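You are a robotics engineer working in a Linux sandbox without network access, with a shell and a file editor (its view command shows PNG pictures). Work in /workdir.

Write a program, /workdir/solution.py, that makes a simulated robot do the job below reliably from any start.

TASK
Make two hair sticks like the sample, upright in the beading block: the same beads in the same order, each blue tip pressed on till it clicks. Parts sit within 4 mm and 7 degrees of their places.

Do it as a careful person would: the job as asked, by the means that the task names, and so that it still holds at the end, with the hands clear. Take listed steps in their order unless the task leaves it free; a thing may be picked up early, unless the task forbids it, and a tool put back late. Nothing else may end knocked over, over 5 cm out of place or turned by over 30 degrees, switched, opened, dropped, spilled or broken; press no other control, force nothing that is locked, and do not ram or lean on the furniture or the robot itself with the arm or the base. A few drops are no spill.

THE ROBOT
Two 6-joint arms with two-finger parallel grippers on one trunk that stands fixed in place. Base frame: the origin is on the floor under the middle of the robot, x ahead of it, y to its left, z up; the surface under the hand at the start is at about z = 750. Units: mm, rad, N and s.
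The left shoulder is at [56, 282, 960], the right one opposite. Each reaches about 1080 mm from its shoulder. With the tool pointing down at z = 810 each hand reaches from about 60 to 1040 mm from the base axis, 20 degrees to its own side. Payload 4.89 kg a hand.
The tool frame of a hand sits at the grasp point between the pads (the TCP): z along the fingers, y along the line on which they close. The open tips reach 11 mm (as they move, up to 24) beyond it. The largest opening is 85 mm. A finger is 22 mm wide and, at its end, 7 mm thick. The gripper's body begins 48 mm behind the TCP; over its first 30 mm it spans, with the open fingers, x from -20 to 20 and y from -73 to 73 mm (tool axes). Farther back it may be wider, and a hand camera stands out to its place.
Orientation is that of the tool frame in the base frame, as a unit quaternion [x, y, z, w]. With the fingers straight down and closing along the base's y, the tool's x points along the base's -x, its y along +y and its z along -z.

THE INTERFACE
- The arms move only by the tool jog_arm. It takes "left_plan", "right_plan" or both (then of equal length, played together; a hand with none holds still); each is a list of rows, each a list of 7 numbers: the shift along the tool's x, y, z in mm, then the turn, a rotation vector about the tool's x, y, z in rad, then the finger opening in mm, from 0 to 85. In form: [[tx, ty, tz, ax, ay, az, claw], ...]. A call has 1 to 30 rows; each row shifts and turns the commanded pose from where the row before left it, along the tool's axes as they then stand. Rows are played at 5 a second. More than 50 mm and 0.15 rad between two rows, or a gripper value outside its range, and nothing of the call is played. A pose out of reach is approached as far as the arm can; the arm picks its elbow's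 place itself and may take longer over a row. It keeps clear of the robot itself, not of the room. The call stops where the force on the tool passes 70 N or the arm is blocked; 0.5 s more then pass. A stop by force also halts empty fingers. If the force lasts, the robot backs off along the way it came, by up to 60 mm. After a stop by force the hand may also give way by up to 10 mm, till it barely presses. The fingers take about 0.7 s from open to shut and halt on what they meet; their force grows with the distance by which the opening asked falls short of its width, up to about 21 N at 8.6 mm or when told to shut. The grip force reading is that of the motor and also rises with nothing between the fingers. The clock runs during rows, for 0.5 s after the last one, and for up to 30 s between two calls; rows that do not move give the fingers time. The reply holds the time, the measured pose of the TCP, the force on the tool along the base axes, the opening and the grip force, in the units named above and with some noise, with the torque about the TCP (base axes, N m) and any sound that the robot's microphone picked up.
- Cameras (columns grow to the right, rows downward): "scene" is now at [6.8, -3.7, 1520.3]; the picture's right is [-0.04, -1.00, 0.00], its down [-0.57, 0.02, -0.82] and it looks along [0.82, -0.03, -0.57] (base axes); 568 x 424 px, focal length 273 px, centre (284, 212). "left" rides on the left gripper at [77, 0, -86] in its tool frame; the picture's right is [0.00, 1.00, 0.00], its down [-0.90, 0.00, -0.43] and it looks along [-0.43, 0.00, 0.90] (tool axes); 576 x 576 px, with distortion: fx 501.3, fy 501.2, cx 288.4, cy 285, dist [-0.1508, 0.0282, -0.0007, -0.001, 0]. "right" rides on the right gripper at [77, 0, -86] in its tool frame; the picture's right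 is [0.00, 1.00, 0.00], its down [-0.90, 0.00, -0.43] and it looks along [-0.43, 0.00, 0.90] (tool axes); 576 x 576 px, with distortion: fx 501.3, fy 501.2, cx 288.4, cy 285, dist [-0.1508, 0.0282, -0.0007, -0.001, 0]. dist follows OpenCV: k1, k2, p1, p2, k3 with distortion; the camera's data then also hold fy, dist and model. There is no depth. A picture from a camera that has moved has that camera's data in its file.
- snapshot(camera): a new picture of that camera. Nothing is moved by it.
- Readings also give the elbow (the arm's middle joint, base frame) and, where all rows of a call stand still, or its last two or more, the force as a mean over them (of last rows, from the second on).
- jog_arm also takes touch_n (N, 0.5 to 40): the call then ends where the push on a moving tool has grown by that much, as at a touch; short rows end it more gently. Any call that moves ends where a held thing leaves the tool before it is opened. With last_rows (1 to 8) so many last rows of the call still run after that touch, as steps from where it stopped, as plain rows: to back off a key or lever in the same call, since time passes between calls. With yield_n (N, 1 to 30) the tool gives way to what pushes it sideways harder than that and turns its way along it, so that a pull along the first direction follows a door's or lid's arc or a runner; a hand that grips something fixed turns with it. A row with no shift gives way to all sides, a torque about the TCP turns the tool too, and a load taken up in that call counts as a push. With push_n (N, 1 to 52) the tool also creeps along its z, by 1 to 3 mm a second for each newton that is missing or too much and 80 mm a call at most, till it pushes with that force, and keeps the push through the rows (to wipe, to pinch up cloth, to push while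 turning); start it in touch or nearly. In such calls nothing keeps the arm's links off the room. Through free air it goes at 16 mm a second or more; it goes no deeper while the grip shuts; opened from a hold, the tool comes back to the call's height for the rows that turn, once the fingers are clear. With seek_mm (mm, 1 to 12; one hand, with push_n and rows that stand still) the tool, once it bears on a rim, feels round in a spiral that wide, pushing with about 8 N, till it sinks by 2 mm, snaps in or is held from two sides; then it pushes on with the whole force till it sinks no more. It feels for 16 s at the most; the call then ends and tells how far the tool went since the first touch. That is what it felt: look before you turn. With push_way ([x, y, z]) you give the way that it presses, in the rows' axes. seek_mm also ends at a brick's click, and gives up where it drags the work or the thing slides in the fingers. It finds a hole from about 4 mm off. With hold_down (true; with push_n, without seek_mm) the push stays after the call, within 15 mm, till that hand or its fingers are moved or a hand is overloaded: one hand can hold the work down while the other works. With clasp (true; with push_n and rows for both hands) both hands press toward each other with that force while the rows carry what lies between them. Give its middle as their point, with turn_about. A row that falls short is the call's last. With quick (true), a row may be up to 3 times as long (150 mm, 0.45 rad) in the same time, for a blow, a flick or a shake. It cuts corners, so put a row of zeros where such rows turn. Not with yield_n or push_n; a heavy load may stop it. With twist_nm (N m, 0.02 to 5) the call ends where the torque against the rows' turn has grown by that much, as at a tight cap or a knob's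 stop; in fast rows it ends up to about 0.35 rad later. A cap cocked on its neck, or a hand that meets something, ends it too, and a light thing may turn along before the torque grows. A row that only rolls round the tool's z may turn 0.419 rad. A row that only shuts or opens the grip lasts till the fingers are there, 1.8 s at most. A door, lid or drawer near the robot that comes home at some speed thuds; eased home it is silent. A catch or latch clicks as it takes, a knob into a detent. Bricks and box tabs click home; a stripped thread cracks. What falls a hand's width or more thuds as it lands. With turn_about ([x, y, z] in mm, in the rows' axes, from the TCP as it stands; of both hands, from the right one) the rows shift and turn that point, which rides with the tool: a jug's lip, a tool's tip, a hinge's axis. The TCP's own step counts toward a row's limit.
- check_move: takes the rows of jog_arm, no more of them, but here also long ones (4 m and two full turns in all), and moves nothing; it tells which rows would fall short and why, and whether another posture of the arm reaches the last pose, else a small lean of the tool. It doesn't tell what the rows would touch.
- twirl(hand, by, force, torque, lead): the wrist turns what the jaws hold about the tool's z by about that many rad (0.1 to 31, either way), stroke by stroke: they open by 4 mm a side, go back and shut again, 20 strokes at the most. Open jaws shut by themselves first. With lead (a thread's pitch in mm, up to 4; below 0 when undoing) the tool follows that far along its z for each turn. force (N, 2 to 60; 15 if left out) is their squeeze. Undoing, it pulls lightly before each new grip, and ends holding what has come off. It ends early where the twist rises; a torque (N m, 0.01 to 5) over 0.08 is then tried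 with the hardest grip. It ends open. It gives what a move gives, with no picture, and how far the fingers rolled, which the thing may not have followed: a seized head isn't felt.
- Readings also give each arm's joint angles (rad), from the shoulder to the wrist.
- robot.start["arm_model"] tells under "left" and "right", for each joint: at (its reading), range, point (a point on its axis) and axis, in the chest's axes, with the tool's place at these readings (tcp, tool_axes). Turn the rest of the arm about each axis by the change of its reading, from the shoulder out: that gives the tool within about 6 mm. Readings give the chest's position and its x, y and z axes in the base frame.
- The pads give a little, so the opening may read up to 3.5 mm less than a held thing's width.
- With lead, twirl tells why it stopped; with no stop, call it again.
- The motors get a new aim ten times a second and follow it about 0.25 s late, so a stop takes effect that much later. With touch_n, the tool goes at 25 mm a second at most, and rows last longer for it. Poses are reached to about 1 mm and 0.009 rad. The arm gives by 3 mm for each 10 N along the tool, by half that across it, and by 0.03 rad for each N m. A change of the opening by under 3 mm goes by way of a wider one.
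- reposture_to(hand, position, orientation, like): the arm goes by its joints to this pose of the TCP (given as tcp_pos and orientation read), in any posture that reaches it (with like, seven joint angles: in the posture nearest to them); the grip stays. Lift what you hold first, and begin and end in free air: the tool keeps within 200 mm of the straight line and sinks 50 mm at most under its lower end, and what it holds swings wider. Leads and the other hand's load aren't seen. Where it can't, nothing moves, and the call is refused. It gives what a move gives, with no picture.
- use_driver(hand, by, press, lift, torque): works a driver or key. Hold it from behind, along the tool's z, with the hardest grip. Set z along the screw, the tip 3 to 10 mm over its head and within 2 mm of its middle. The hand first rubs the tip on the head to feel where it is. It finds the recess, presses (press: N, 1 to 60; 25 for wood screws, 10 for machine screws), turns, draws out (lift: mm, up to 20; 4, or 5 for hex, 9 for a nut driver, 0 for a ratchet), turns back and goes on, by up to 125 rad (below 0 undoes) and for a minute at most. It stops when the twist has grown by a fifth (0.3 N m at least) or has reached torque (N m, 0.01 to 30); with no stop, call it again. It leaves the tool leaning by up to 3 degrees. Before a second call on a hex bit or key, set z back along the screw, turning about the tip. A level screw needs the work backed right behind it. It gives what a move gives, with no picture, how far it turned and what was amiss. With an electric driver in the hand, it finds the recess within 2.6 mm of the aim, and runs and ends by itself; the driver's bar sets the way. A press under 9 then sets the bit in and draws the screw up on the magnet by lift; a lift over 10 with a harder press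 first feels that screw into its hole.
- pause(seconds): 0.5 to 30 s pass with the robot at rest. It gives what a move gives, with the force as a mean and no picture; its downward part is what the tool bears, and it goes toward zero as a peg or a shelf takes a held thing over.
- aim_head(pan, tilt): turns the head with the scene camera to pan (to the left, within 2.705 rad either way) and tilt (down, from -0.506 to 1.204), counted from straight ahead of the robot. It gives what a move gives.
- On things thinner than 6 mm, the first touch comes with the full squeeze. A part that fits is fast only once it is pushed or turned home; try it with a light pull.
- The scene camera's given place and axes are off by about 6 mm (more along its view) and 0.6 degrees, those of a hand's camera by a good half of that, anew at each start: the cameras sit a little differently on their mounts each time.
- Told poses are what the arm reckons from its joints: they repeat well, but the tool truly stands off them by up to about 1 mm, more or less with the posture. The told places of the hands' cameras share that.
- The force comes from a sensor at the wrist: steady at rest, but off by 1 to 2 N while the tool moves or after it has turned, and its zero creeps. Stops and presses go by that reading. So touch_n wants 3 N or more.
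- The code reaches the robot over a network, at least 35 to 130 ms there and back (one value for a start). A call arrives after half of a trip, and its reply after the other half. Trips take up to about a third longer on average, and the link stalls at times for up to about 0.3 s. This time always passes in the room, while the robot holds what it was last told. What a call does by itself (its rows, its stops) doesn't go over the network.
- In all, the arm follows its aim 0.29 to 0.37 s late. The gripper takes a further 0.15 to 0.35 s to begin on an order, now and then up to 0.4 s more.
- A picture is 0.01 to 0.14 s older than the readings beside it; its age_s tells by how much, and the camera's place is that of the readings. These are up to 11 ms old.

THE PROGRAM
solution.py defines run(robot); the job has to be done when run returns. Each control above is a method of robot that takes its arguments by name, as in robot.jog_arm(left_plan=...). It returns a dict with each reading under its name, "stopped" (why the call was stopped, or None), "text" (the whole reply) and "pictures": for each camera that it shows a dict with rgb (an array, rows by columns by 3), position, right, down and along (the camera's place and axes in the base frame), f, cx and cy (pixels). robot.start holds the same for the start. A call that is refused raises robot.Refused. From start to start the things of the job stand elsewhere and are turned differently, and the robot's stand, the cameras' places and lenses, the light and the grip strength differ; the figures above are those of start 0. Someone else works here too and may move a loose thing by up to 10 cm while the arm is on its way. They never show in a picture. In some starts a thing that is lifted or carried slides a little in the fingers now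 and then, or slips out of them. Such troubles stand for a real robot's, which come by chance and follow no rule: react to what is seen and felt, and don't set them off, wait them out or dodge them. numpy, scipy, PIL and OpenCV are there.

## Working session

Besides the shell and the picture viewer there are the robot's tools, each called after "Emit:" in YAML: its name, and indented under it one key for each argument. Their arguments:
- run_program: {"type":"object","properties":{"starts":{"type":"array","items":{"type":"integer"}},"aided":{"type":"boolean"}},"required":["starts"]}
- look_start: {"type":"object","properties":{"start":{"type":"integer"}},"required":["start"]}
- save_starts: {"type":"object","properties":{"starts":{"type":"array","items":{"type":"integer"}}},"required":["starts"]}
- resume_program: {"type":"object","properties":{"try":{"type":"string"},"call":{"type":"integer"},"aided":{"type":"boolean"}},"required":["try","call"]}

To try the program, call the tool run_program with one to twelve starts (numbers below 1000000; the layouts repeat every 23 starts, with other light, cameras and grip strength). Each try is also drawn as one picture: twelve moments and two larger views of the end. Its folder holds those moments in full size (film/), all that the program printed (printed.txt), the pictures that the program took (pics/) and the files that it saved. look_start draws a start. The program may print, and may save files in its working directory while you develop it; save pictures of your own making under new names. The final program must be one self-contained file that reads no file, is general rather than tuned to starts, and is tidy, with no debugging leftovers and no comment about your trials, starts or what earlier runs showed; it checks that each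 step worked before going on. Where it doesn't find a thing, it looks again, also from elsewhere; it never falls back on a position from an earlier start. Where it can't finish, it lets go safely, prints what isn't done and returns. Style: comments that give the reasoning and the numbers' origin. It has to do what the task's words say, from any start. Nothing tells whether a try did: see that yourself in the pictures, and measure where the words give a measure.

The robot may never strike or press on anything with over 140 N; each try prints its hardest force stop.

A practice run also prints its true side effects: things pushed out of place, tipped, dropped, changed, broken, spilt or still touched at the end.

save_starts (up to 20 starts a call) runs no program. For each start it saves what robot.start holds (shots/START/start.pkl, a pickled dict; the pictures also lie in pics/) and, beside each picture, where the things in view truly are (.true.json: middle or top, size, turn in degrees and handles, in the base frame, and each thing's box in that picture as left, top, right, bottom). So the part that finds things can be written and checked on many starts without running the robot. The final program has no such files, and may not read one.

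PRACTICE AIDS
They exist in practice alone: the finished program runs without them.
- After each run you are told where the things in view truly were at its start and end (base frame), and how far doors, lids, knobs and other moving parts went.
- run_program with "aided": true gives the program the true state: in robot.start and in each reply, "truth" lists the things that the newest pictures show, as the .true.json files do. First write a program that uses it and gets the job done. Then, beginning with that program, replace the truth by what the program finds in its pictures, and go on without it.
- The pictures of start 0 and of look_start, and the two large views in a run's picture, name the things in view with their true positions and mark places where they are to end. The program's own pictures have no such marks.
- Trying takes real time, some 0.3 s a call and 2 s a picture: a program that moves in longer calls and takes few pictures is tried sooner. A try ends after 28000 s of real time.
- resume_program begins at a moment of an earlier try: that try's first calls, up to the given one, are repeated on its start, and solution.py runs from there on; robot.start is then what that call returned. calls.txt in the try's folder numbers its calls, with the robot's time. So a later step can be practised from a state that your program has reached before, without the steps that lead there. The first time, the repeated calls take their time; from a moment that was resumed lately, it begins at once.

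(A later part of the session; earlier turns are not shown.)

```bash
        if (axes @ arm.held.axis)[2] < np.cos(0.7 * DEG if arm.held.kind is STICK else 4 * DEG):
            axes = righted(axes, arm.held)
        position = over(mouth + 3 * UP, axes, arm.held)
        if norm((position - arm.aim[0])[:2]) < 0.8 and np.allclose(axes, arm.aim[1], atol=0.03):
            return mouth, plan
        depths = np.outer([-8, plan.depth], UP)
        if not arm.can_stand(bench.terrain(without=station), position - depths, np.array([axes] * 2),
                             arm.gap + 12, 3, fingertips=False).all():
            raise Setback(f"the {arm.held.kind.name} has turned too far in the fingers")
        arm.line(position + 8 * UP, axes, step=12)
        arm.line(position, step=4, touch_n=TOUCH)
        views.append(arm.look())
    raise Setback(f"the {arm.held.kind.name} keeps sliding in the fingers")


def lower(arm, mouth, depth, step, touch=TOUCH):
    """Lower the held part until it is `depth` past a mouth or meets something. Returns how far it got."""
    level = over(mouth, arm.axes, arm.held)
    arm.line(level - depth * UP, step=step, touch_n=touch)
    return level[2] - arm.position[2]


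def thread(bench, arm, station):
    """Stand the held stick in a hole, or slide the held bead down a pin."""
    kind = arm.held.kind
    mouth, plan = line_up(bench, arm, station)
    # Past this depth it can only slide on down by its own weight.
    engaged = 25 if kind is STICK else 6
    reached = lower(arm, mouth, 9, 1.0)
    if reached > 6:
        reached = lower(arm, mouth, min(plan.depth, station.depth - 2), 3.0)
    if reached < engaged and arm.gap > 3:
        lower(arm, mouth, -14, 5.0, 30)
        raise Setback(f"the {kind.name} stuck {reached:.1f} mm past the mouth")
    let_go(arm)
    arm.line(plan.lookouts.mean(0), step=12)
    station.built.append(kind)


def press_tip(bench, arm, station):
    """Press the held tip onto a pin until it snaps."""
    mouth, plan = line_up(bench, arm, station)
    free = arm.force[2]
    lower(arm, mouth, 1, 1.0)
    # The arm gives by 3 mm for each 10 N, so the aim must go well past the seat.
    for _ in range(12):
        arm.line(arm.aim[0] - 1.5 * UP, step=0.8)
        snapped = "snap" in arm.reply["text"] or "click" in arm.reply["text"]
        if snapped or arm.force[2] - free > 28:
            break
    if not snapped:
        lower(arm, mouth, -14, 5.0, 30)
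        raise Setback("the tip did not snap on")
    arm.line(arm.position)  # take the load off before the fingers open
    let_go(arm)
    arm.line(plan.lookouts.mean(0) + 10 * UP, step=12)
    station.built.append(TIP)


def recover(bench):
    """After a setback: a hand that has lost its part opens, and each hand gets clear of things."""
    for arm in bench.arms:
        if arm.held and arm.gap < 3:
            let_go(arm)
        terrain = bench.terrain()
        for _ in range(8):
            position, axes = arm.aim
            if arm.can_stand(terrain, position[None], axes[None], arm.gap, 3)[0]:
                break
            back = 0 if arm.posture(position + 20 * UP, axes).reachable else 15
            arm.line(position + 15 * UP + back * across(arm.shoulder - position, UP), step=8)


def add(bench, station, kind):
    """Get a part of a kind and put it in place, with as many tries as is reasonable."""
    holder = None
    for attempt in range(10):
        try:
            if holder is None:
                part = bench.locate(kind)
                grasp = plan_grasp(bench.arms, bench.terrain(without=part), part, station, bench.terrain(without=station))
                if grasp is None:
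                    part.clarity = 0.5
                    raise Setback(f"there is no room to grip the {kind.name} at {part.centre.round()}")
                pick(bench, grasp, part)
                if not grasp.final:
                    set_down(bench, grasp.arm)
                    continue
                holder = grasp.arm
            elif attempt % 2 == 0:
                set_down(bench, holder)
                holder = None
                continue
            (press_tip if kind is TIP else thread)(bench, holder, station)
            return
        except Missing:
            raise
        except Setback as setback:
            print(f"Trying again: {setback}.")
            recover(bench)
            holder = next((arm for arm in bench.arms if arm.held), None)
    raise Setback(f"the {kind.name} could not be put in place")


def bring_forward(bench):
    """Move those parts into the open that standing sticks would shut in."""
    station = Station(bench.stations[0].hole, [STICK])
    for guess in list(bench.loose):
        if guess.kind is STICK or guess.promise < 0.8 or norm(guess.centre - bench.on_jig(40, 0)) > 150:
            continue
        grasp = plan_grasp(bench.arms, bench.terrain(without=guess, finished=True), replace(guess, axis=UP), station, bench.terrain())
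        if grasp is None:
            try:
                part = bench.examine(guess)
                grasp = part and plan_grasp(bench.arms, bench.terrain(without=part), part, station, bench.terrain())
                if grasp:
                    pick(bench, grasp, part)
                    set_down(bench, grasp.arm)
            except Setback as setback:
                print(f"Going on: {setback}.")
                recover(bench)


def run(robot):
    bench = Bench(robot)
    bench.set_up()
    bench.survey()
    tip, order = bench.read(bench.sample)
    print("The sample, from the collar up:", ", ".join(kind.name for kind in order))
    bring_forward(bench)
    for station in bench.stations:
        add(bench, station, STICK)
    for station in bench.stations:
        for kind in order + [TIP]:
            add(bench, station, kind)
    for station in bench.stations:
        tip, beads = bench.read(at_height(station.hole, bench.sample[2]))
        print(tip.centre, [kind.name for kind in beads])
    for arm in bench.arms:
        bench.take_turn(arm)
EOF
cat > dev/rec.py <<'EOF'


# ---- development recorder and tracer (not part of the final program)
import pickle as _pickle, time as _time, traceback as _tb, sys as _sys
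np.set_printoptions(precision=2,suppress=True,linewidth=200)
_T=[]
def _say(*a): _T.append('[%d] '%len(_R.log)+' '.join(str(x) for x in a))
def _f(x):
    if isinstance(x,Part): return f'{x.kind.name} c={x.centre} a={x.axis} cl={x.clarity:.2f} cr={x.credit:.2f}'
    if isinstance(x,Grasp): return f'{x.arm.name} p={x.position} z={x.axes[:,2]} y={x.axes[:,1]} open={x.opening} final={x.final} held={_f(x.held)}'
    if isinstance(x,Delivery): return f'z={x.axes[:,2]} depth={x.depth:.0f}'
    if isinstance(x,Kind): return x.name
    if isinstance(x,(tuple,list)): return '('+'; '.join(_f(y) for y in x)+')'
    return f'{x:.2f}' if isinstance(x,float) else str(x)
def _trace(owner,name,extra=None):
    f=owner[name] if isinstance(owner,dict) else getattr(owner,name)
    def g(*a,**k):
        t=_time.process_time()
        try: r=f(*a,**k)
        except Setback as e: _say(name,'SETBACK',e); raise
        _say(name,_f(r),extra(*a) if extra else '','%.1fs'%(_time.process_time()-t)); return r
    if isinstance(owner,dict): owner[name]=g
    else: setattr(owner,name,g)
for _n in 'plan_grasp fit_held fit_pin sight_mouth read_stick solve_mount set_down line_up'.split(): _trace(globals(),_n)
_trace(globals(),'lower',lambda a,*r:f'F={a.force} stopped={a.reply["stopped"]}')
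_trace(globals(),'pick',lambda b,g,p:f'gap={g.arm.gap} held={_f(g.arm.held)}')
_trace(Bench,'examine',lambda b,g:'guess '+_f(g))
_trace(Bench,'survey',lambda b:'\n   '+'\n   '.join(_f(p) for p in b.loose)+f'\n   sample {b.sample}')
class Rec:
    def __init__(s,robot):
        s._r=robot; s.start=robot.start; s.Refused=robot.Refused; s.log=[]
    def __getattr__(s,n):
        f=getattr(s._r,n)
        def g(**k):
            d=f(**k); fr=_sys._getframe(1); st=[]
            while fr and fr.f_code.co_name!='run': st.append(fr.f_code.co_name); fr=fr.f_back
            s.log.append((n,'/'.join(x for x in st[::-1] if x!='g'),k,{a:b for a,b in d.items() if a!='pictures'}))
            if d.get('stopped') and 'touch' not in d['stopped']: _say('STOPPED',s.log[-1][1],d['stopped'])
            if 'heard' in d.get('text',''): _say('HEARD',s.log[-1][1],[l for l in d['text'].splitlines() if 'heard' in l])
            return d
        return g
_run=run
def run(robot):
    global _R
    _R=robot=Rec(robot); t=_time.process_time()
    try: _run(robot)
    except BaseException: print(_tb.format_exc()[-1500:])
    finally:
        print('calls',len(robot.log),'cpu %.0f'%(_time.process_time()-t))
        open('trace.txt','w').write('\n'.join(_T)+'\n')
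        _pickle.dump((robot.log,{a:b for a,b in robot.start.items() if a!='pictures'}),open('log.pkl','wb'))
EOF
./build.sh dev/rec.py; python3 -c "import solution"; wc -l solution.py; python3 -m pyflakes solution.py 2>&1 | head
```

```text
1767 solution.py
python3.13: No module named pyflakes
```

Emit:
run_program:
  starts: [9]

```text
start 9: the program ran to its end; ended at 482 s after 257 calls; force stops 0; side effects: none; picture: runs/010_start9/film.png
truly, at the start (base frame, mm): hair stick middle [695.0, 100.0, 774.0], turned 0.0 degrees; barrel bead middle [753.0, 382.0, 757.0], turned 19.0 degrees; disc bead middle [706.0, 284.0, 763.0], turned -31.0 degrees; round bead middle [716.0, 341.0, 758.0], turned -100.0 degrees; small bead middle [860.0, -4.0, 764.0], turned -139.0 degrees; hair stick middle [742.0, 100.0, 774.0], turned 0.0 degrees; barrel bead middle [887.0, 161.0, 765.0], turned 142.0 degrees; disc bead middle [903.0, -45.0, 763.0], turned -17.0 degrees; round bead middle [755.0, -163.0, 757.0], turned -12.0 degrees; small bead middle [872.0, -139.0, 756.0], turned -125.0 degrees; pointed tip middle [654.0, 261.0, 757.0], turned 91.0 degrees; pointed tip middle [700.0, -89.0, 767.0], turned 176.0 degrees; wooden liner brush middle [715.0, -245.0, 753.0], turned 103.0 degrees; blue paint jar lid middle [825.0, -175.0, 785.0], turned -80.0 degrees; cotton bud middle [785.0, -260.0, 752.0], turned 70.0 degrees; blue paint jar middle [825.0, -175.0, 768.0], turned -80.0 degrees
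truly, at the end (base frame, mm): hair stick middle [695.0, 100.0, 774.0], turned 0.0 degrees; disc bead middle [706.0, 284.0, 763.0], turned -31.0 degrees; round bead middle [716.0, 341.0, 758.0], turned -100.0 degrees; hair stick middle [742.0, 100.0, 774.0], turned 0.0 degrees; round bead middle [755.0, -163.0, 757.0], turned -12.0 degrees; pointed tip middle [654.0, 261.0, 757.0], turned 91.0 degrees; painted t-shirt middle [553.0, 639.0, 782.0], its own corners (two of the hem, then the upper outer ends) [[474.0, 635.0, 751.0], [546.0, 643.0, 751.0], [602.0, 541.0, 751.0], [498.0, 716.0, 751.0]], the middle of its top edge [637.0, 617.0, 755.0], 20% lying open; flat paint brush middle [706.0, 435.0, 754.0], turned -100.0 degrees; resin brush middle [738.0, 435.0, 753.0], turned -94.0 degrees
truly, parts that move: banding wheel turns from 0 (shut) to 360 (open) degrees: -0 at the start, -0 to -0 on the way, -0 at the end
The sample, from the collar up: red bead, white bead, green bead, yellow bead
Traceback (most recent call last):
  File "solution.py", line 1762, in run
    try: _run(robot)
         ~~~~^^^^^^^
  File "solution.py", line 1708, in run
    add(bench, station, STICK)
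    ~~~^^^^^^^^^^^^^^^^^^^^^^^
  File "solution.py", line 1656, in add
    part = bench.locate(kind)
  File "solution.py", line 1472, in locate
    raise Missing(f"no loose {kind.name} is to be seen")
<run_path>.Missing: no loose stick is to be seen

calls 257 cpu 124
```

```bash
cd /workdir && ls && cat build.sh && cat dev/rec.py && cat runs/010_start9/trace.txt | cut -c1-300 | head -150
```

```text
build.sh
dev
mont.py
pics
runs
shots
solution.py
src
start0
t1.py
#!/bin/bash
# lib.py = the program proper; solution.py gets the dev files given as arguments appended
cd /workdir && cat src/*.py > dev/lib.py && if [ "$1" != lib ]; then cat src/*.py "$@" > solution.py; fi


# ---- development recorder and tracer (not part of the final program)
import pickle as _pickle, time as _time, traceback as _tb, sys as _sys
np.set_printoptions(precision=2,suppress=True,linewidth=200)
_T=[]
def _say(*a): _T.append('[%d] '%len(_R.log)+' '.join(str(x) for x in a))
def _f(x):
    if isinstance(x,Part): return f'{x.kind.name} c={x.centre} a={x.axis} cl={x.clarity:.2f} cr={x.credit:.2f}'
    if isinstance(x,Grasp): return f'{x.arm.name} p={x.position} z={x.axes[:,2]} y={x.axes[:,1]} open={x.opening} final={x.final} held={_f(x.held)}'
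    if isinstance(x,Delivery): return f'z={x.axes[:,2]} depth={x.depth:.0f}'
    if isinstance(x,Kind): return x.name
    if isinstance(x,(tuple,list)): return '('+'; '.join(_f(y) for y in x)+')'
    return f'{x:.2f}' if isinstance(x,float) else str(x)
def _trace(owner,name,extra=None):
    f=owner[name] if isinstance(owner,dict) else getattr(owner,name)
    def g(*a,**k):
        t=_time.process_time()
        try: r=f(*a,**k)
        except Setback as e: _say(name,'SETBACK',e); raise
        _say(name,_f(r),extra(*a) if extra else '','%.1fs'%(_time.process_time()-t)); return r
    if isinstance(owner,dict): owner[name]=g
    else: setattr(owner,name,g)
for _n in 'plan_grasp fit_held fit_pin sight_mouth read_stick solve_mount set_down line_up'.split(): _trace(globals(),_n)
_trace(globals(),'lower',lambda a,*r:f'F={a.force} stopped={a.reply["stopped"]}')
_trace(globals(),'pick',lambda b,g,p:f'gap={g.arm.gap} held={_f(g.arm.held)}')
_trace(Bench,'examine',lambda b,g:'guess '+_f(g))
_trace(Bench,'survey',lambda b:'\n   '+'\n   '.join(_f(p) for p in b.loose)+f'\n   sample {b.sample}')
class Rec:
    def __init__(s,robot):
        s._r=robot; s.start=robot.start; s.Refused=robot.Refused; s.log=[]
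    def __getattr__(s,n):
        f=getattr(s._r,n)
        def g(**k):
            d=f(**k); fr=_sys._getframe(1); st=[]
            while fr and fr.f_code.co_name!='run': st.append(fr.f_code.co_name); fr=fr.f_back
            s.log.append((n,'/'.join(x for x in st[::-1] if x!='g'),k,{a:b for a,b in d.items() if a!='pictures'}))
            if d.get('stopped') and 'touch' not in d['stopped']: _say('STOPPED',s.log[-1][1],d['stopped'])
            if 'heard' in d.get('text',''): _say('HEARD',s.log[-1][1],[l for l in d['text'].splitlines() if 'heard' in l])
            return d
        return g
_run=run
def run(robot):
    global _R
    _R=robot=Rec(robot); t=_time.process_time()
    try: _run(robot)
    except BaseException: print(_tb.format_exc()[-1500:])
    finally:
        print('calls',len(robot.log),'cpu %.0f'%(_time.process_time()-t))
        open('trace.txt','w').write('\n'.join(_T)+'\n')
        _pickle.dump((robot.log,{a:b for a,b in robot.start.items() if a!='pictures'}),open('log.pkl','wb'))
[15] solve_mount ([ 0.77  4.67 -1.12 -0.   -0.    0.  ]; [[826.27  60.19 811.25]
 [825.96 140.19 811.25]]; 0.17)  0.1s
[28] solve_mount ([ 3.79 -3.31 -2.32  0.    0.    0.  ]; [[825.38  59.25 808.95]
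 [825.49 139.25 808.95]]; 0.16)  0.1s
[71] survey None 
   white bead c=[903.39 -46.46 763.79] a=[-0.01  0.09  1.  ] cl=3.86 cr=0.86
   white bead c=[ 938.16 -134.29  761.15] a=[ 0.23 -0.86  0.46] cl=2.80 cr=1.08
   green bead c=[ 755.51 -163.61  757.53] a=[ 0. -0.  1.] cl=2.97 cr=0.72
   yellow bead c=[ 872.7  -139.83  756.04] a=[0.01 0.   1.  ] cl=3.97 cr=0.56
   blue tip c=[ 798.36 -360.4   758.32] a=[ 0.14 -0.59 -0.79] cl=1.72 cr=0.18
   red bead c=[888.21 161.34 765.41] a=[-0.02 -0.05  1.  ] cl=3.37 cr=0.89
   yellow bead c=[861.55  -3.98 764.14] a=[ 0.02 -0.01  1.  ] cl=3.84 cr=0.80
   stick c=[747.5  101.77 786.41] a=[-0.   -1.   -0.01] cl=1.52 cr=0.35
   stick c=[702.94 101.64 788.31] a=[-0.01 -1.   -0.03] cl=1.46 cr=0.40
   white bead c=[706.88 283.74 763.81] a=[0.04 0.08 1.  ] cl=3.95 cr=0.79
   green bead c=[715.97 340.4  759.38] a=[ 0.   -0.91  0.42] cl=2.58 cr=0.45
   blue tip c=[654.7  261.38 756.81] a=[-0.87  0.19 -0.47] cl=2.55 cr=0.72
   blue tip c=[701.72 -88.91 767.86] a=[-0.04  0.05  1.  ] cl=2.70 cr=0.72
   stick c=[691.45 115.06 785.02] a=[ 0.08 -0.98 -0.18] cl=0.96 cr=0.26
   red bead c=[1036.06  280.44  760.19] a=[ 0.57 -0.56  0.59] cl=1.15 cr=0.48
   red bead c=[753.81 382.36 757.2 ] a=[ 0.03 -0.    1.  ] cl=3.21 cr=0.77
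   sample [882.46 250.69 937.73] 34.3s
[77] read_stick (blue tip c=[884.22 250.9  938.03] a=[ 0.01 -0.01  1.  ] cl=2.64 cr=0.00; (red bead; white bead; green bead; yellow bead))  0.5s
[77] plan_grasp None  7.6s
[83] examine red bead c=[887.92 161.36 765.  ] a=[0. 0. 1.] cl=1.87 cr=0.88 guess red bead c=[888.21 161.34 765.41] a=[-0.02 -0.05  1.  ] cl=3.37 cr=0.89 2.9s
[83] plan_grasp None  8.1s
[83] plan_grasp right p=[861.41 -11.37 784.98] z=[ 0.01  0.62 -0.79] y=[ 1.   -0.02  0.  ] open=27.0 final=True held=yellow bead c=[-7.    0.   20.97] a=[ 0.62  0.   -0.79] cl=0.00 cr=0.00  3.3s
[89] examine None guess stick c=[702.94 101.64 788.31] a=[-0.01 -1.   -0.03] cl=1.46 cr=0.40 3.6s
[95] examine None guess stick c=[747.5  101.77 786.41] a=[-0.   -1.   -0.01] cl=1.52 cr=0.35 2.1s
[101] examine None guess stick c=[691.45 115.06 785.02] a=[ 0.08 -0.98 -0.18] cl=0.96 cr=0.26 2.1s
[172] examine None guess stick c=[697.17  88.68 784.86] a=[ 0.01 -1.    0.04] cl=1.11 cr=0.26 2.7s
[178] examine None guess stick c=[743.22  84.36 789.44] a=[ 0.   -1.    0.02] cl=1.05 cr=0.26 2.3s
[184] examine None guess stick c=[ 713.16 -239.61  749.93] a=[ 0.25 -0.94  0.25] cl=1.12 cr=0.17 2.3s
```

```bash
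cd /workdir && cat src/a_head.py src/b_hand.py src/c_view.py src/d_block.py
```

```text
"""Make two beaded hair sticks like the sample, upright in the beading block.

1. Find the block, and calibrate each hand camera on the block's two holes.
2. Photograph the table: loose parts, the sample's order of beads, what stands about.
3. Stand the sticks in the holes, thread the beads, press the tips on till they snap.
4. Check both sticks against the sample.

The pins lie at the edge of the arms' reach, so the tool nearly always leans.
Every grasp is chosen together with the pose in which the thing is put in
place. One arm works while the other waits at its side.

Units are mm, rad and N, in the base frame unless said otherwise. A pose is a
position and a 3 x 3 matrix whose columns are the tool's axes.
"""
import copy
import itertools
from dataclasses import dataclass, field, replace
from functools import cached_property

import cv2
import numpy as np
from scipy.optimize import least_squares
from scipy.spatial import KDTree
from scipy.spatial.transform import Rotation

UP = np.array([0.0, 0.0, 1.0])
DEG = np.pi / 180

# ---------------------------------------------------------------------------
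# The things' sizes, measured in close pictures. Their places are always seen.
# ---------------------------------------------------------------------------
TABLE_Z = 750.0
BOARD_Z = TABLE_Z + 8
BLOCK_Z = BOARD_Z + 52
HOLE_PITCH = 80.0
HOLE_DEPTH = 44.0
HOLE_RIMS = [(7.0, 0.0), (4.6, 3.0)]  # radius and depth of the countersink's two edges

# Along a stick, from its wooden point to the end of its brass pin.
COLLAR_END = 110.0
STICK_LENGTH = 169.0
STACK_Z = BLOCK_Z - HOLE_DEPTH + COLLAR_END  # where a standing stick's first bead rests
PIN_Z = BLOCK_Z - HOLE_DEPTH + STICK_LENGTH


class Setback(Exception):
    """A step did not work out. The caller may look again and retry."""


class Missing(Setback):
    """A part is nowhere to be found, so retrying is of no use."""


# ---------------------------------------------------------------------------
# Geometry. Most functions take single vectors as well as stacks of them.
# ---------------------------------------------------------------------------
def norm(v):
    return np.linalg.norm(v, axis=-1)


def unit(v):
    v = np.asarray(v, float)
    return v / np.maximum(norm(v), 1e-9)[..., None]


def dot(a, b):
    return (a * b).sum(-1)


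def across(v, axis):
    """The unit vector nearest to v that is square to a unit axis."""
    return unit(v - dot(v, axis)[..., None] * axis)


def heading(angle):
    return np.stack([np.cos(angle), np.sin(angle), np.zeros_like(angle)], -1)


def at_height(point, z):
    return np.array([point[0], point[1], z], float)


def turn(rotvec):
    return Rotation.from_rotvec(rotvec).as_matrix()


def rotvec(matrix):
    return Rotation.from_matrix(matrix).as_rotvec()


def tool_axes(closing, lean):
    """Tool axes with the fingers closing along `closing`.

    At lean 0 the fingers point as far down as they can. A positive lean brings
    the camera above the fingers, a negative one under the hand.
    """
    down = across(-UP, closing)
    lean = np.asarray(lean)[..., None]
    z = np.cos(lean) * down + np.sin(lean) * np.cross(closing, down)
    y = np.broadcast_to(closing, z.shape)
    return np.stack([np.cross(y, z), y, z], -1)


def grid(*values):
    """All combinations of the values, as one flat array for each argument."""
    return [m.ravel() for m in np.meshgrid(*values, indexing="ij")]


# ---------------------------------------------------------------------------
# The hand's shape, in the tool frame
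# ---------------------------------------------------------------------------
OPEN = 85.0
PAD_HALF_WIDTH = 11.0
CAMERA_PLACE = np.array([77.0, 0.0, -86.0])
CAMERA_AXES = unit([[0, 1, 0], [-0.902, 0, -0.431], [-0.431, 0, 0.902]])  # right, down, along


def finger_reach(gap):
    """How far the fingers end beyond the TCP: 11 open, 24 shut, on a 57.5 mm link."""
    return np.sqrt(57.5 ** 2 - (gap / 2 - 5.7) ** 2) - 33.0


def hand_boxes(gap):
    """Boxes (x, y and z range) round the fingertips, and round the rest of the hand."""
    end, inner = finger_reach(gap), gap / 2

    def pair(half_width, thickness, start, stop):
        return [((-half_width, half_width), (side * inner, side * (inner + thickness)),
                 (end - start, end - stop)) for side in (1, -1)]

    tips = pair(PAD_HALF_WIDTH, 7.5, 38, 0) + pair(8, 14, 38, 5)  # pads, their backing
    rest = pair(20, 16, 62, 37) + pair(14, 38, 62, 40)  # inner and outer links
    rest += [((-20, 20), (-74, 74), (-80, end - 62)),  # knuckles
             ((-55, 42), (-44, 44), (-150, -80)),  # motor housing
             ((40, 98), (-16, 16), (-125, -80)),  # camera on its bracket
             ((-48, 48), (-48, 48), (-290, -150))]  # last wrist link
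    return tips, rest


def box_points(boxes, spacing):
    """Points on the faces of boxes."""
    clouds = []
    for box in boxes:
        points = np.stack(grid(*[np.linspace(a, b, int(abs(b - a) / spacing) + 2) for a, b in box]), -1)
        clouds.append(points[np.isclose(points[:, :, None], box).any((1, 2))])
    return np.concatenate(clouds)


def placed(points, position, axes):
    """Tool-frame points in the base frame, for one pose or a stack of poses."""
    return position[..., None, :] + points @ np.swapaxes(axes, -1, -2)


# ---------------------------------------------------------------------------
# Pictures
# ---------------------------------------------------------------------------
RED, GREEN, BLUE, YELLOW, WHITE, BRASS, BROWN = np.array(
    [(190, 32, 45), (35, 150, 62), (38, 42, 160), (205, 195, 40), (220, 220, 220),
     (150, 122, 45), (130, 88, 62)], np.float32)


def likeness(colour, rgb):
    """From 0 to 1: how much pixels look like a colour, in light or in shade."""
    grey = rgb.mean(-1, keepdims=True)
    tint, wanted = (rgb - grey) / (grey + 6), colour / colour.mean() - 1
    if norm(wanted) < 0.1:  # white differs from grey by its brightness alone
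        return np.clip(1.6 - 5 * norm(tint), 0, 1) * grey[..., 0] / 255
    amount = tint @ wanted / norm(wanted)
    astray = np.sqrt(np.maximum(dot(tint, tint) - amount ** 2, 0))
    return np.clip(1.3 * (amount - 1.5 * astray) / norm(wanted), 0, 1)


def sample(image, pixels):
    """The image's values at pixel positions of any shape; 0 outside of it."""
    flat = pixels.reshape(-1, 2).astype(np.float32)
    padded = np.pad(flat, ((0, -len(flat) % 1024), (0, 0)))  # remap wants a map of modest width
    values = cv2.remap(image, padded.reshape(-1, 1024, 2), None, cv2.INTER_LINEAR)
    return values.reshape(len(padded), -1)[:len(flat)].reshape(pixels.shape[:-1] + image.shape[2:])


def blur(image, sigma):
    return cv2.GaussianBlur(image.astype(np.float32), (0, 0), sigma)


class View:
    """One picture of a hand camera, with its geometry."""

    def __init__(self, picture, arm):
        self.rgb = (picture["rgb"] * arm.balance).astype(np.float32)
        self.gap = arm.gap
        self.focal = np.array([picture["f"], picture.get("fy", picture["f"])])
        self.middle = np.array([picture["cx"], picture["cy"]])
        self.distortion = np.array(picture.get("dist", np.zeros(5)), float)
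        self.told_axes = turn(rotvec(np.array([picture[k] for k in ("right", "down", "along")], float)))
        # The place is reckoned from the tool's reading, so that what is seen is where the tool finds it.
        self.tool_position, self.tool_axes = arm.position, self.told_axes.T @ CAMERA_AXES
        self.told_place = self.tool_position + self.tool_axes @ CAMERA_PLACE
        self.set_mount(arm.mount)
        self.blurred = {}

    def set_mount(self, mount):
        """Correct the told pose by a shift and a turn, both in the camera's own axes."""
        self.place = self.told_place + mount[:3] @ self.told_axes
        self.axes = turn(mount[3:]).T @ self.told_axes

    def from_tool(self):
        """The same picture with its geometry in the tool frame, where a held thing stands still."""
        view = copy.copy(self)
        view.unhidden = self.unhidden
        view.place, view.axes = (self.place - self.tool_position) @ self.tool_axes, self.axes @ self.tool_axes
        return view

    def lens(self, local):
        """Pixels of points given in the camera's axes (OpenCV's distortion model)."""
        depth = np.maximum(local[..., 2], 1.0)
        x, y = np.clip(local[..., 0] / depth, -2, 2), np.clip(local[..., 1] / depth, -2, 2)
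        k1, k2, p1, p2, k3 = self.distortion
        r2 = np.minimum(x * x + y * y, 1.2)  # past the picture's corners the polynomial folds back
        radial = 1 + r2 * (k1 + r2 * (k2 + r2 * k3))
        bent = [x * radial + 2 * p1 * x * y + p2 * (r2 + 2 * x * x),
                y * radial + 2 * p2 * x * y + p1 * (r2 + 2 * y * y)]
        return np.stack(bent, -1) * self.focal + self.middle

    def project(self, points):
        return self.lens((points - self.place) @ self.axes.T)

    def on_plane(self, pixels, z):
        """Where the pixels' rays meet the level z."""
        pixels = np.asarray(pixels, float)
        bent = ((pixels - self.middle) / self.focal).reshape(-1, 1, 2)
        flat = cv2.undistortPoints(bent, np.eye(3), self.distortion)[:, 0]
        rays = np.c_[flat, np.ones(len(flat))] @ self.axes
        reach = (z - self.place[2]) / np.minimum(rays[:, 2], -1e-3)
        return (self.place + rays * reach[:, None]).reshape(pixels.shape[:-1] + (3,))

    def scale(self, point):
        """Pixels per mm at a point."""
        return self.focal[0] / norm(point - self.place)

    @cached_property
    def unhidden(self):
        """1 where the picture shows the room, 0 on the hand's own fingers."""
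        mask = np.ones(self.rgb.shape[:2], np.uint8)
        tips, rest = hand_boxes(self.gap)
        for box in tips + rest[:4]:
            corners = (np.stack(grid(*box), -1) - CAMERA_PLACE) @ CAMERA_AXES.T
            pixels = self.project(self.told_place + corners @ self.told_axes)
            cv2.fillConvexPoly(mask, cv2.convexHull(pixels.astype(np.int32)), 0)
        return cv2.erode(mask, np.ones((11, 11), np.uint8), borderValue=0)

    def shows(self, points):
        return sample(self.unhidden, self.project(points)) > 0

    def colours(self, points, sigma=0.6):
        """The colours at points, from the picture blurred by about `sigma` pixels."""
        return sample(self.soft(sigma), self.project(points))

    def soft(self, sigma, colour=None):
        """The picture, or its likeness to a colour, blurred by about `sigma` pixels."""
        level = max(round(2 * np.log2(sigma)), -1)
        key = level, None if colour is None else tuple(colour)
        if key not in self.blurred:
            sharp = self.rgb if colour is None else likeness(colour, self.soft(0.7))
            self.blurred[key] = blur(sharp, 2 ** (level / 2))
        return self.blurred[key]


class Edge:
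    """What a picture shows on both sides of some curves, `width` pixels off, piece by piece."""

    def __init__(self, view, curves, width):
        pixels = view.project(curves)
        middle = (pixels[..., 1:, :] + pixels[..., :-1, :]) / 2
        aside = unit(np.diff(pixels, axis=-2))[..., ::-1] * (width, -width)
        self.view, self.sigma = view, 0.6 * width
        self.left, self.right = middle + aside, middle - aside
        self.shown = sample(view.unhidden, middle)

    def step(self, colour=None):
        """Left less right: in colour, or in likeness to a colour."""
        image = self.view.soft(self.sigma, colour)
        return sample(image, self.left) - sample(image, self.right)

    @property
    def strength(self):
        """Grows slowly with the contrast, so that faint and strong edges both have a say."""
        return np.log1p((norm(self.step()) / 12) ** 2) / 2  # the grain is a few grey levels

    def mean(self, values):
        """The mean along each curve, over the pieces that the fingers do not hide."""
        return (values * self.shown).sum(-1) / (self.shown.sum(-1) + 1)


def circle(centres, axes, radius, pieces=24):
    """Closed circles round unit axes, as curves."""
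    first = across(np.array([0.8, 0.59, 0.11]), axes)  # any direction will do that is not the axis
    angle = np.linspace(0, 2 * np.pi, pieces + 1)[:, None]
    return centres[..., None, :] + radius * (np.cos(angle) * first[..., None, :]
                                             + np.sin(angle) * np.cross(axes, first)[..., None, :])


def climb(score, start, spread, rounds=8, tries=160):
    """Maximise a score of stacked vectors by drawing round the best ones so far."""
    dice = np.random.default_rng(0)
    middle, scatter = np.asarray(start, float), np.diag(np.square(spread, dtype=float))
    for _ in range(rounds):
        trials = dice.multivariate_normal(middle, scatter, tries)
        steps = trials[np.argsort(-score(trials))[:tries // 10]] - middle
        middle = middle + steps.mean(0)
        scatter = 0.2 * scatter + 0.8 * steps.T @ steps / len(steps)
    return middle, float(score(middle[None])[0])


# ---------------------------------------------------------------------------
# The block, and the cameras' calibration on it
# ---------------------------------------------------------------------------
LIGHT_WOOD = np.array([1.08, 1.0, 0.79])  # the block's red : green : blue


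def is_light_wood(rgb):
    """Generous, since a camera's colour cast is worth some 10 % in each channel."""
    green = rgb[..., 1:2]
    return (abs(rgb - green * LIGHT_WOOD) < 0.19 * green * LIGHT_WOOD).all(-1) & (rgb[..., 1] > 70)


def spot_holes(view):
    """Roughly where a picture shows two dark spots in light wood, a hole's pitch apart; or None."""
    x, y = np.meshgrid(np.arange(350.0, 1150), np.arange(-550.0, 550), indexing="ij")
    points = np.stack([x, y, np.full_like(x, BLOCK_Z)], -1)
    top = view.colours(points)
    grey, wood = top.mean(-1), (is_light_wood(top) & view.shows(points)).astype(np.float32)
    radius = np.hypot(*np.mgrid[-18:19, -18:19])
    ring = ((radius > 10) & (radius <= 18)).astype(np.float32)
    ring /= ring.sum()
    darkness = 1 - blur(grey, 2) / (cv2.filter2D(grey, -1, ring) + 1)
    peaks = (darkness == cv2.dilate(darkness, np.ones((15, 15)))) & (cv2.filter2D(wood, -1, ring) > 0.8)
    pairs = []
    for a, b in itertools.combinations(np.argwhere(peaks & (darkness > 0.25)), 2):
        between = np.linspace(a, b, 12)[2:-2].astype(int)
        if abs(norm(a - b) - HOLE_PITCH) < 7 and wood[tuple(between.T)].all():
            pairs.append((darkness[tuple(a)] + darkness[tuple(b)], points[tuple(a)], points[tuple(b)]))
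    return np.array(max(pairs, key=lambda pair: pair[0])[1:]) if pairs else None


def fit_hole(view, near):
    """The centre of a hole's mouth, from both rims of its countersink, and how clear they are."""
    centre = np.array(near, float)
    for width, spread in ((1.2, 2.0), (0.4, 0.5)):
        def score(centres):
            rims = np.stack([circle(centres - depth * UP, UP, radius, 40) for radius, depth in HOLE_RIMS])
            edge = Edge(view, rims, max(width * view.scale(centre), 1))
            return edge.mean(edge.strength).mean(0)
        centre, clarity = climb(score, centre, [spread, spread, 0], 5)
    return centre, clarity


def see_holes(view):
    """The centres of both holes, the right one first; None unless both are clear."""
    spots = spot_holes(view)
    if spots is None:
        return None
    holes, clarities = zip(*[fit_hole(view, spot) for spot in sorted(spots, key=lambda spot: spot[1])])
    return np.array(holes) if min(clarities) > 0.75 else None  # an open hole gets 1 to 2


def solve_mount(seen):
    """Solve for a camera's seat on the hand and the holes' true places together.

    `seen` holds (view, the two holes as that view has them). A wrong seat makes
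    the holes seem to wander as the hand turns.
    """
    pixels = [view.project(holes) for view, holes in seen]

    def holes_of(guess):
        return np.c_[guess[6:10].reshape(2, 2), [guess[10]] * 2]

    def misfit(guess):
        # Each term is divided by its expected error; the seat's are the robot's specification.
        terms = [guess[:3] / 3.0, guess[3:6] / (0.35 * DEG), [(guess[10] - BLOCK_Z) / 0.7],
                 [(norm(guess[6:8] - guess[8:10]) - HOLE_PITCH) / 0.05]]
        for (view, holes), found in zip(seen, pixels):
            view.set_mount(guess[:6])
            terms.append((view.project(holes_of(guess)) - found).ravel() / view.scale(holes[0]) / 0.2)
        return np.concatenate(terms)

    first = np.mean([holes for _, holes in seen], 0)[:, :2].ravel()
    solved = least_squares(misfit, np.r_[np.zeros(6), first, BLOCK_Z], loss="soft_l1", x_scale="jac")
    return solved.x[:6], holes_of(solved.x), 0.2 * solved.fun[8:].std()
```

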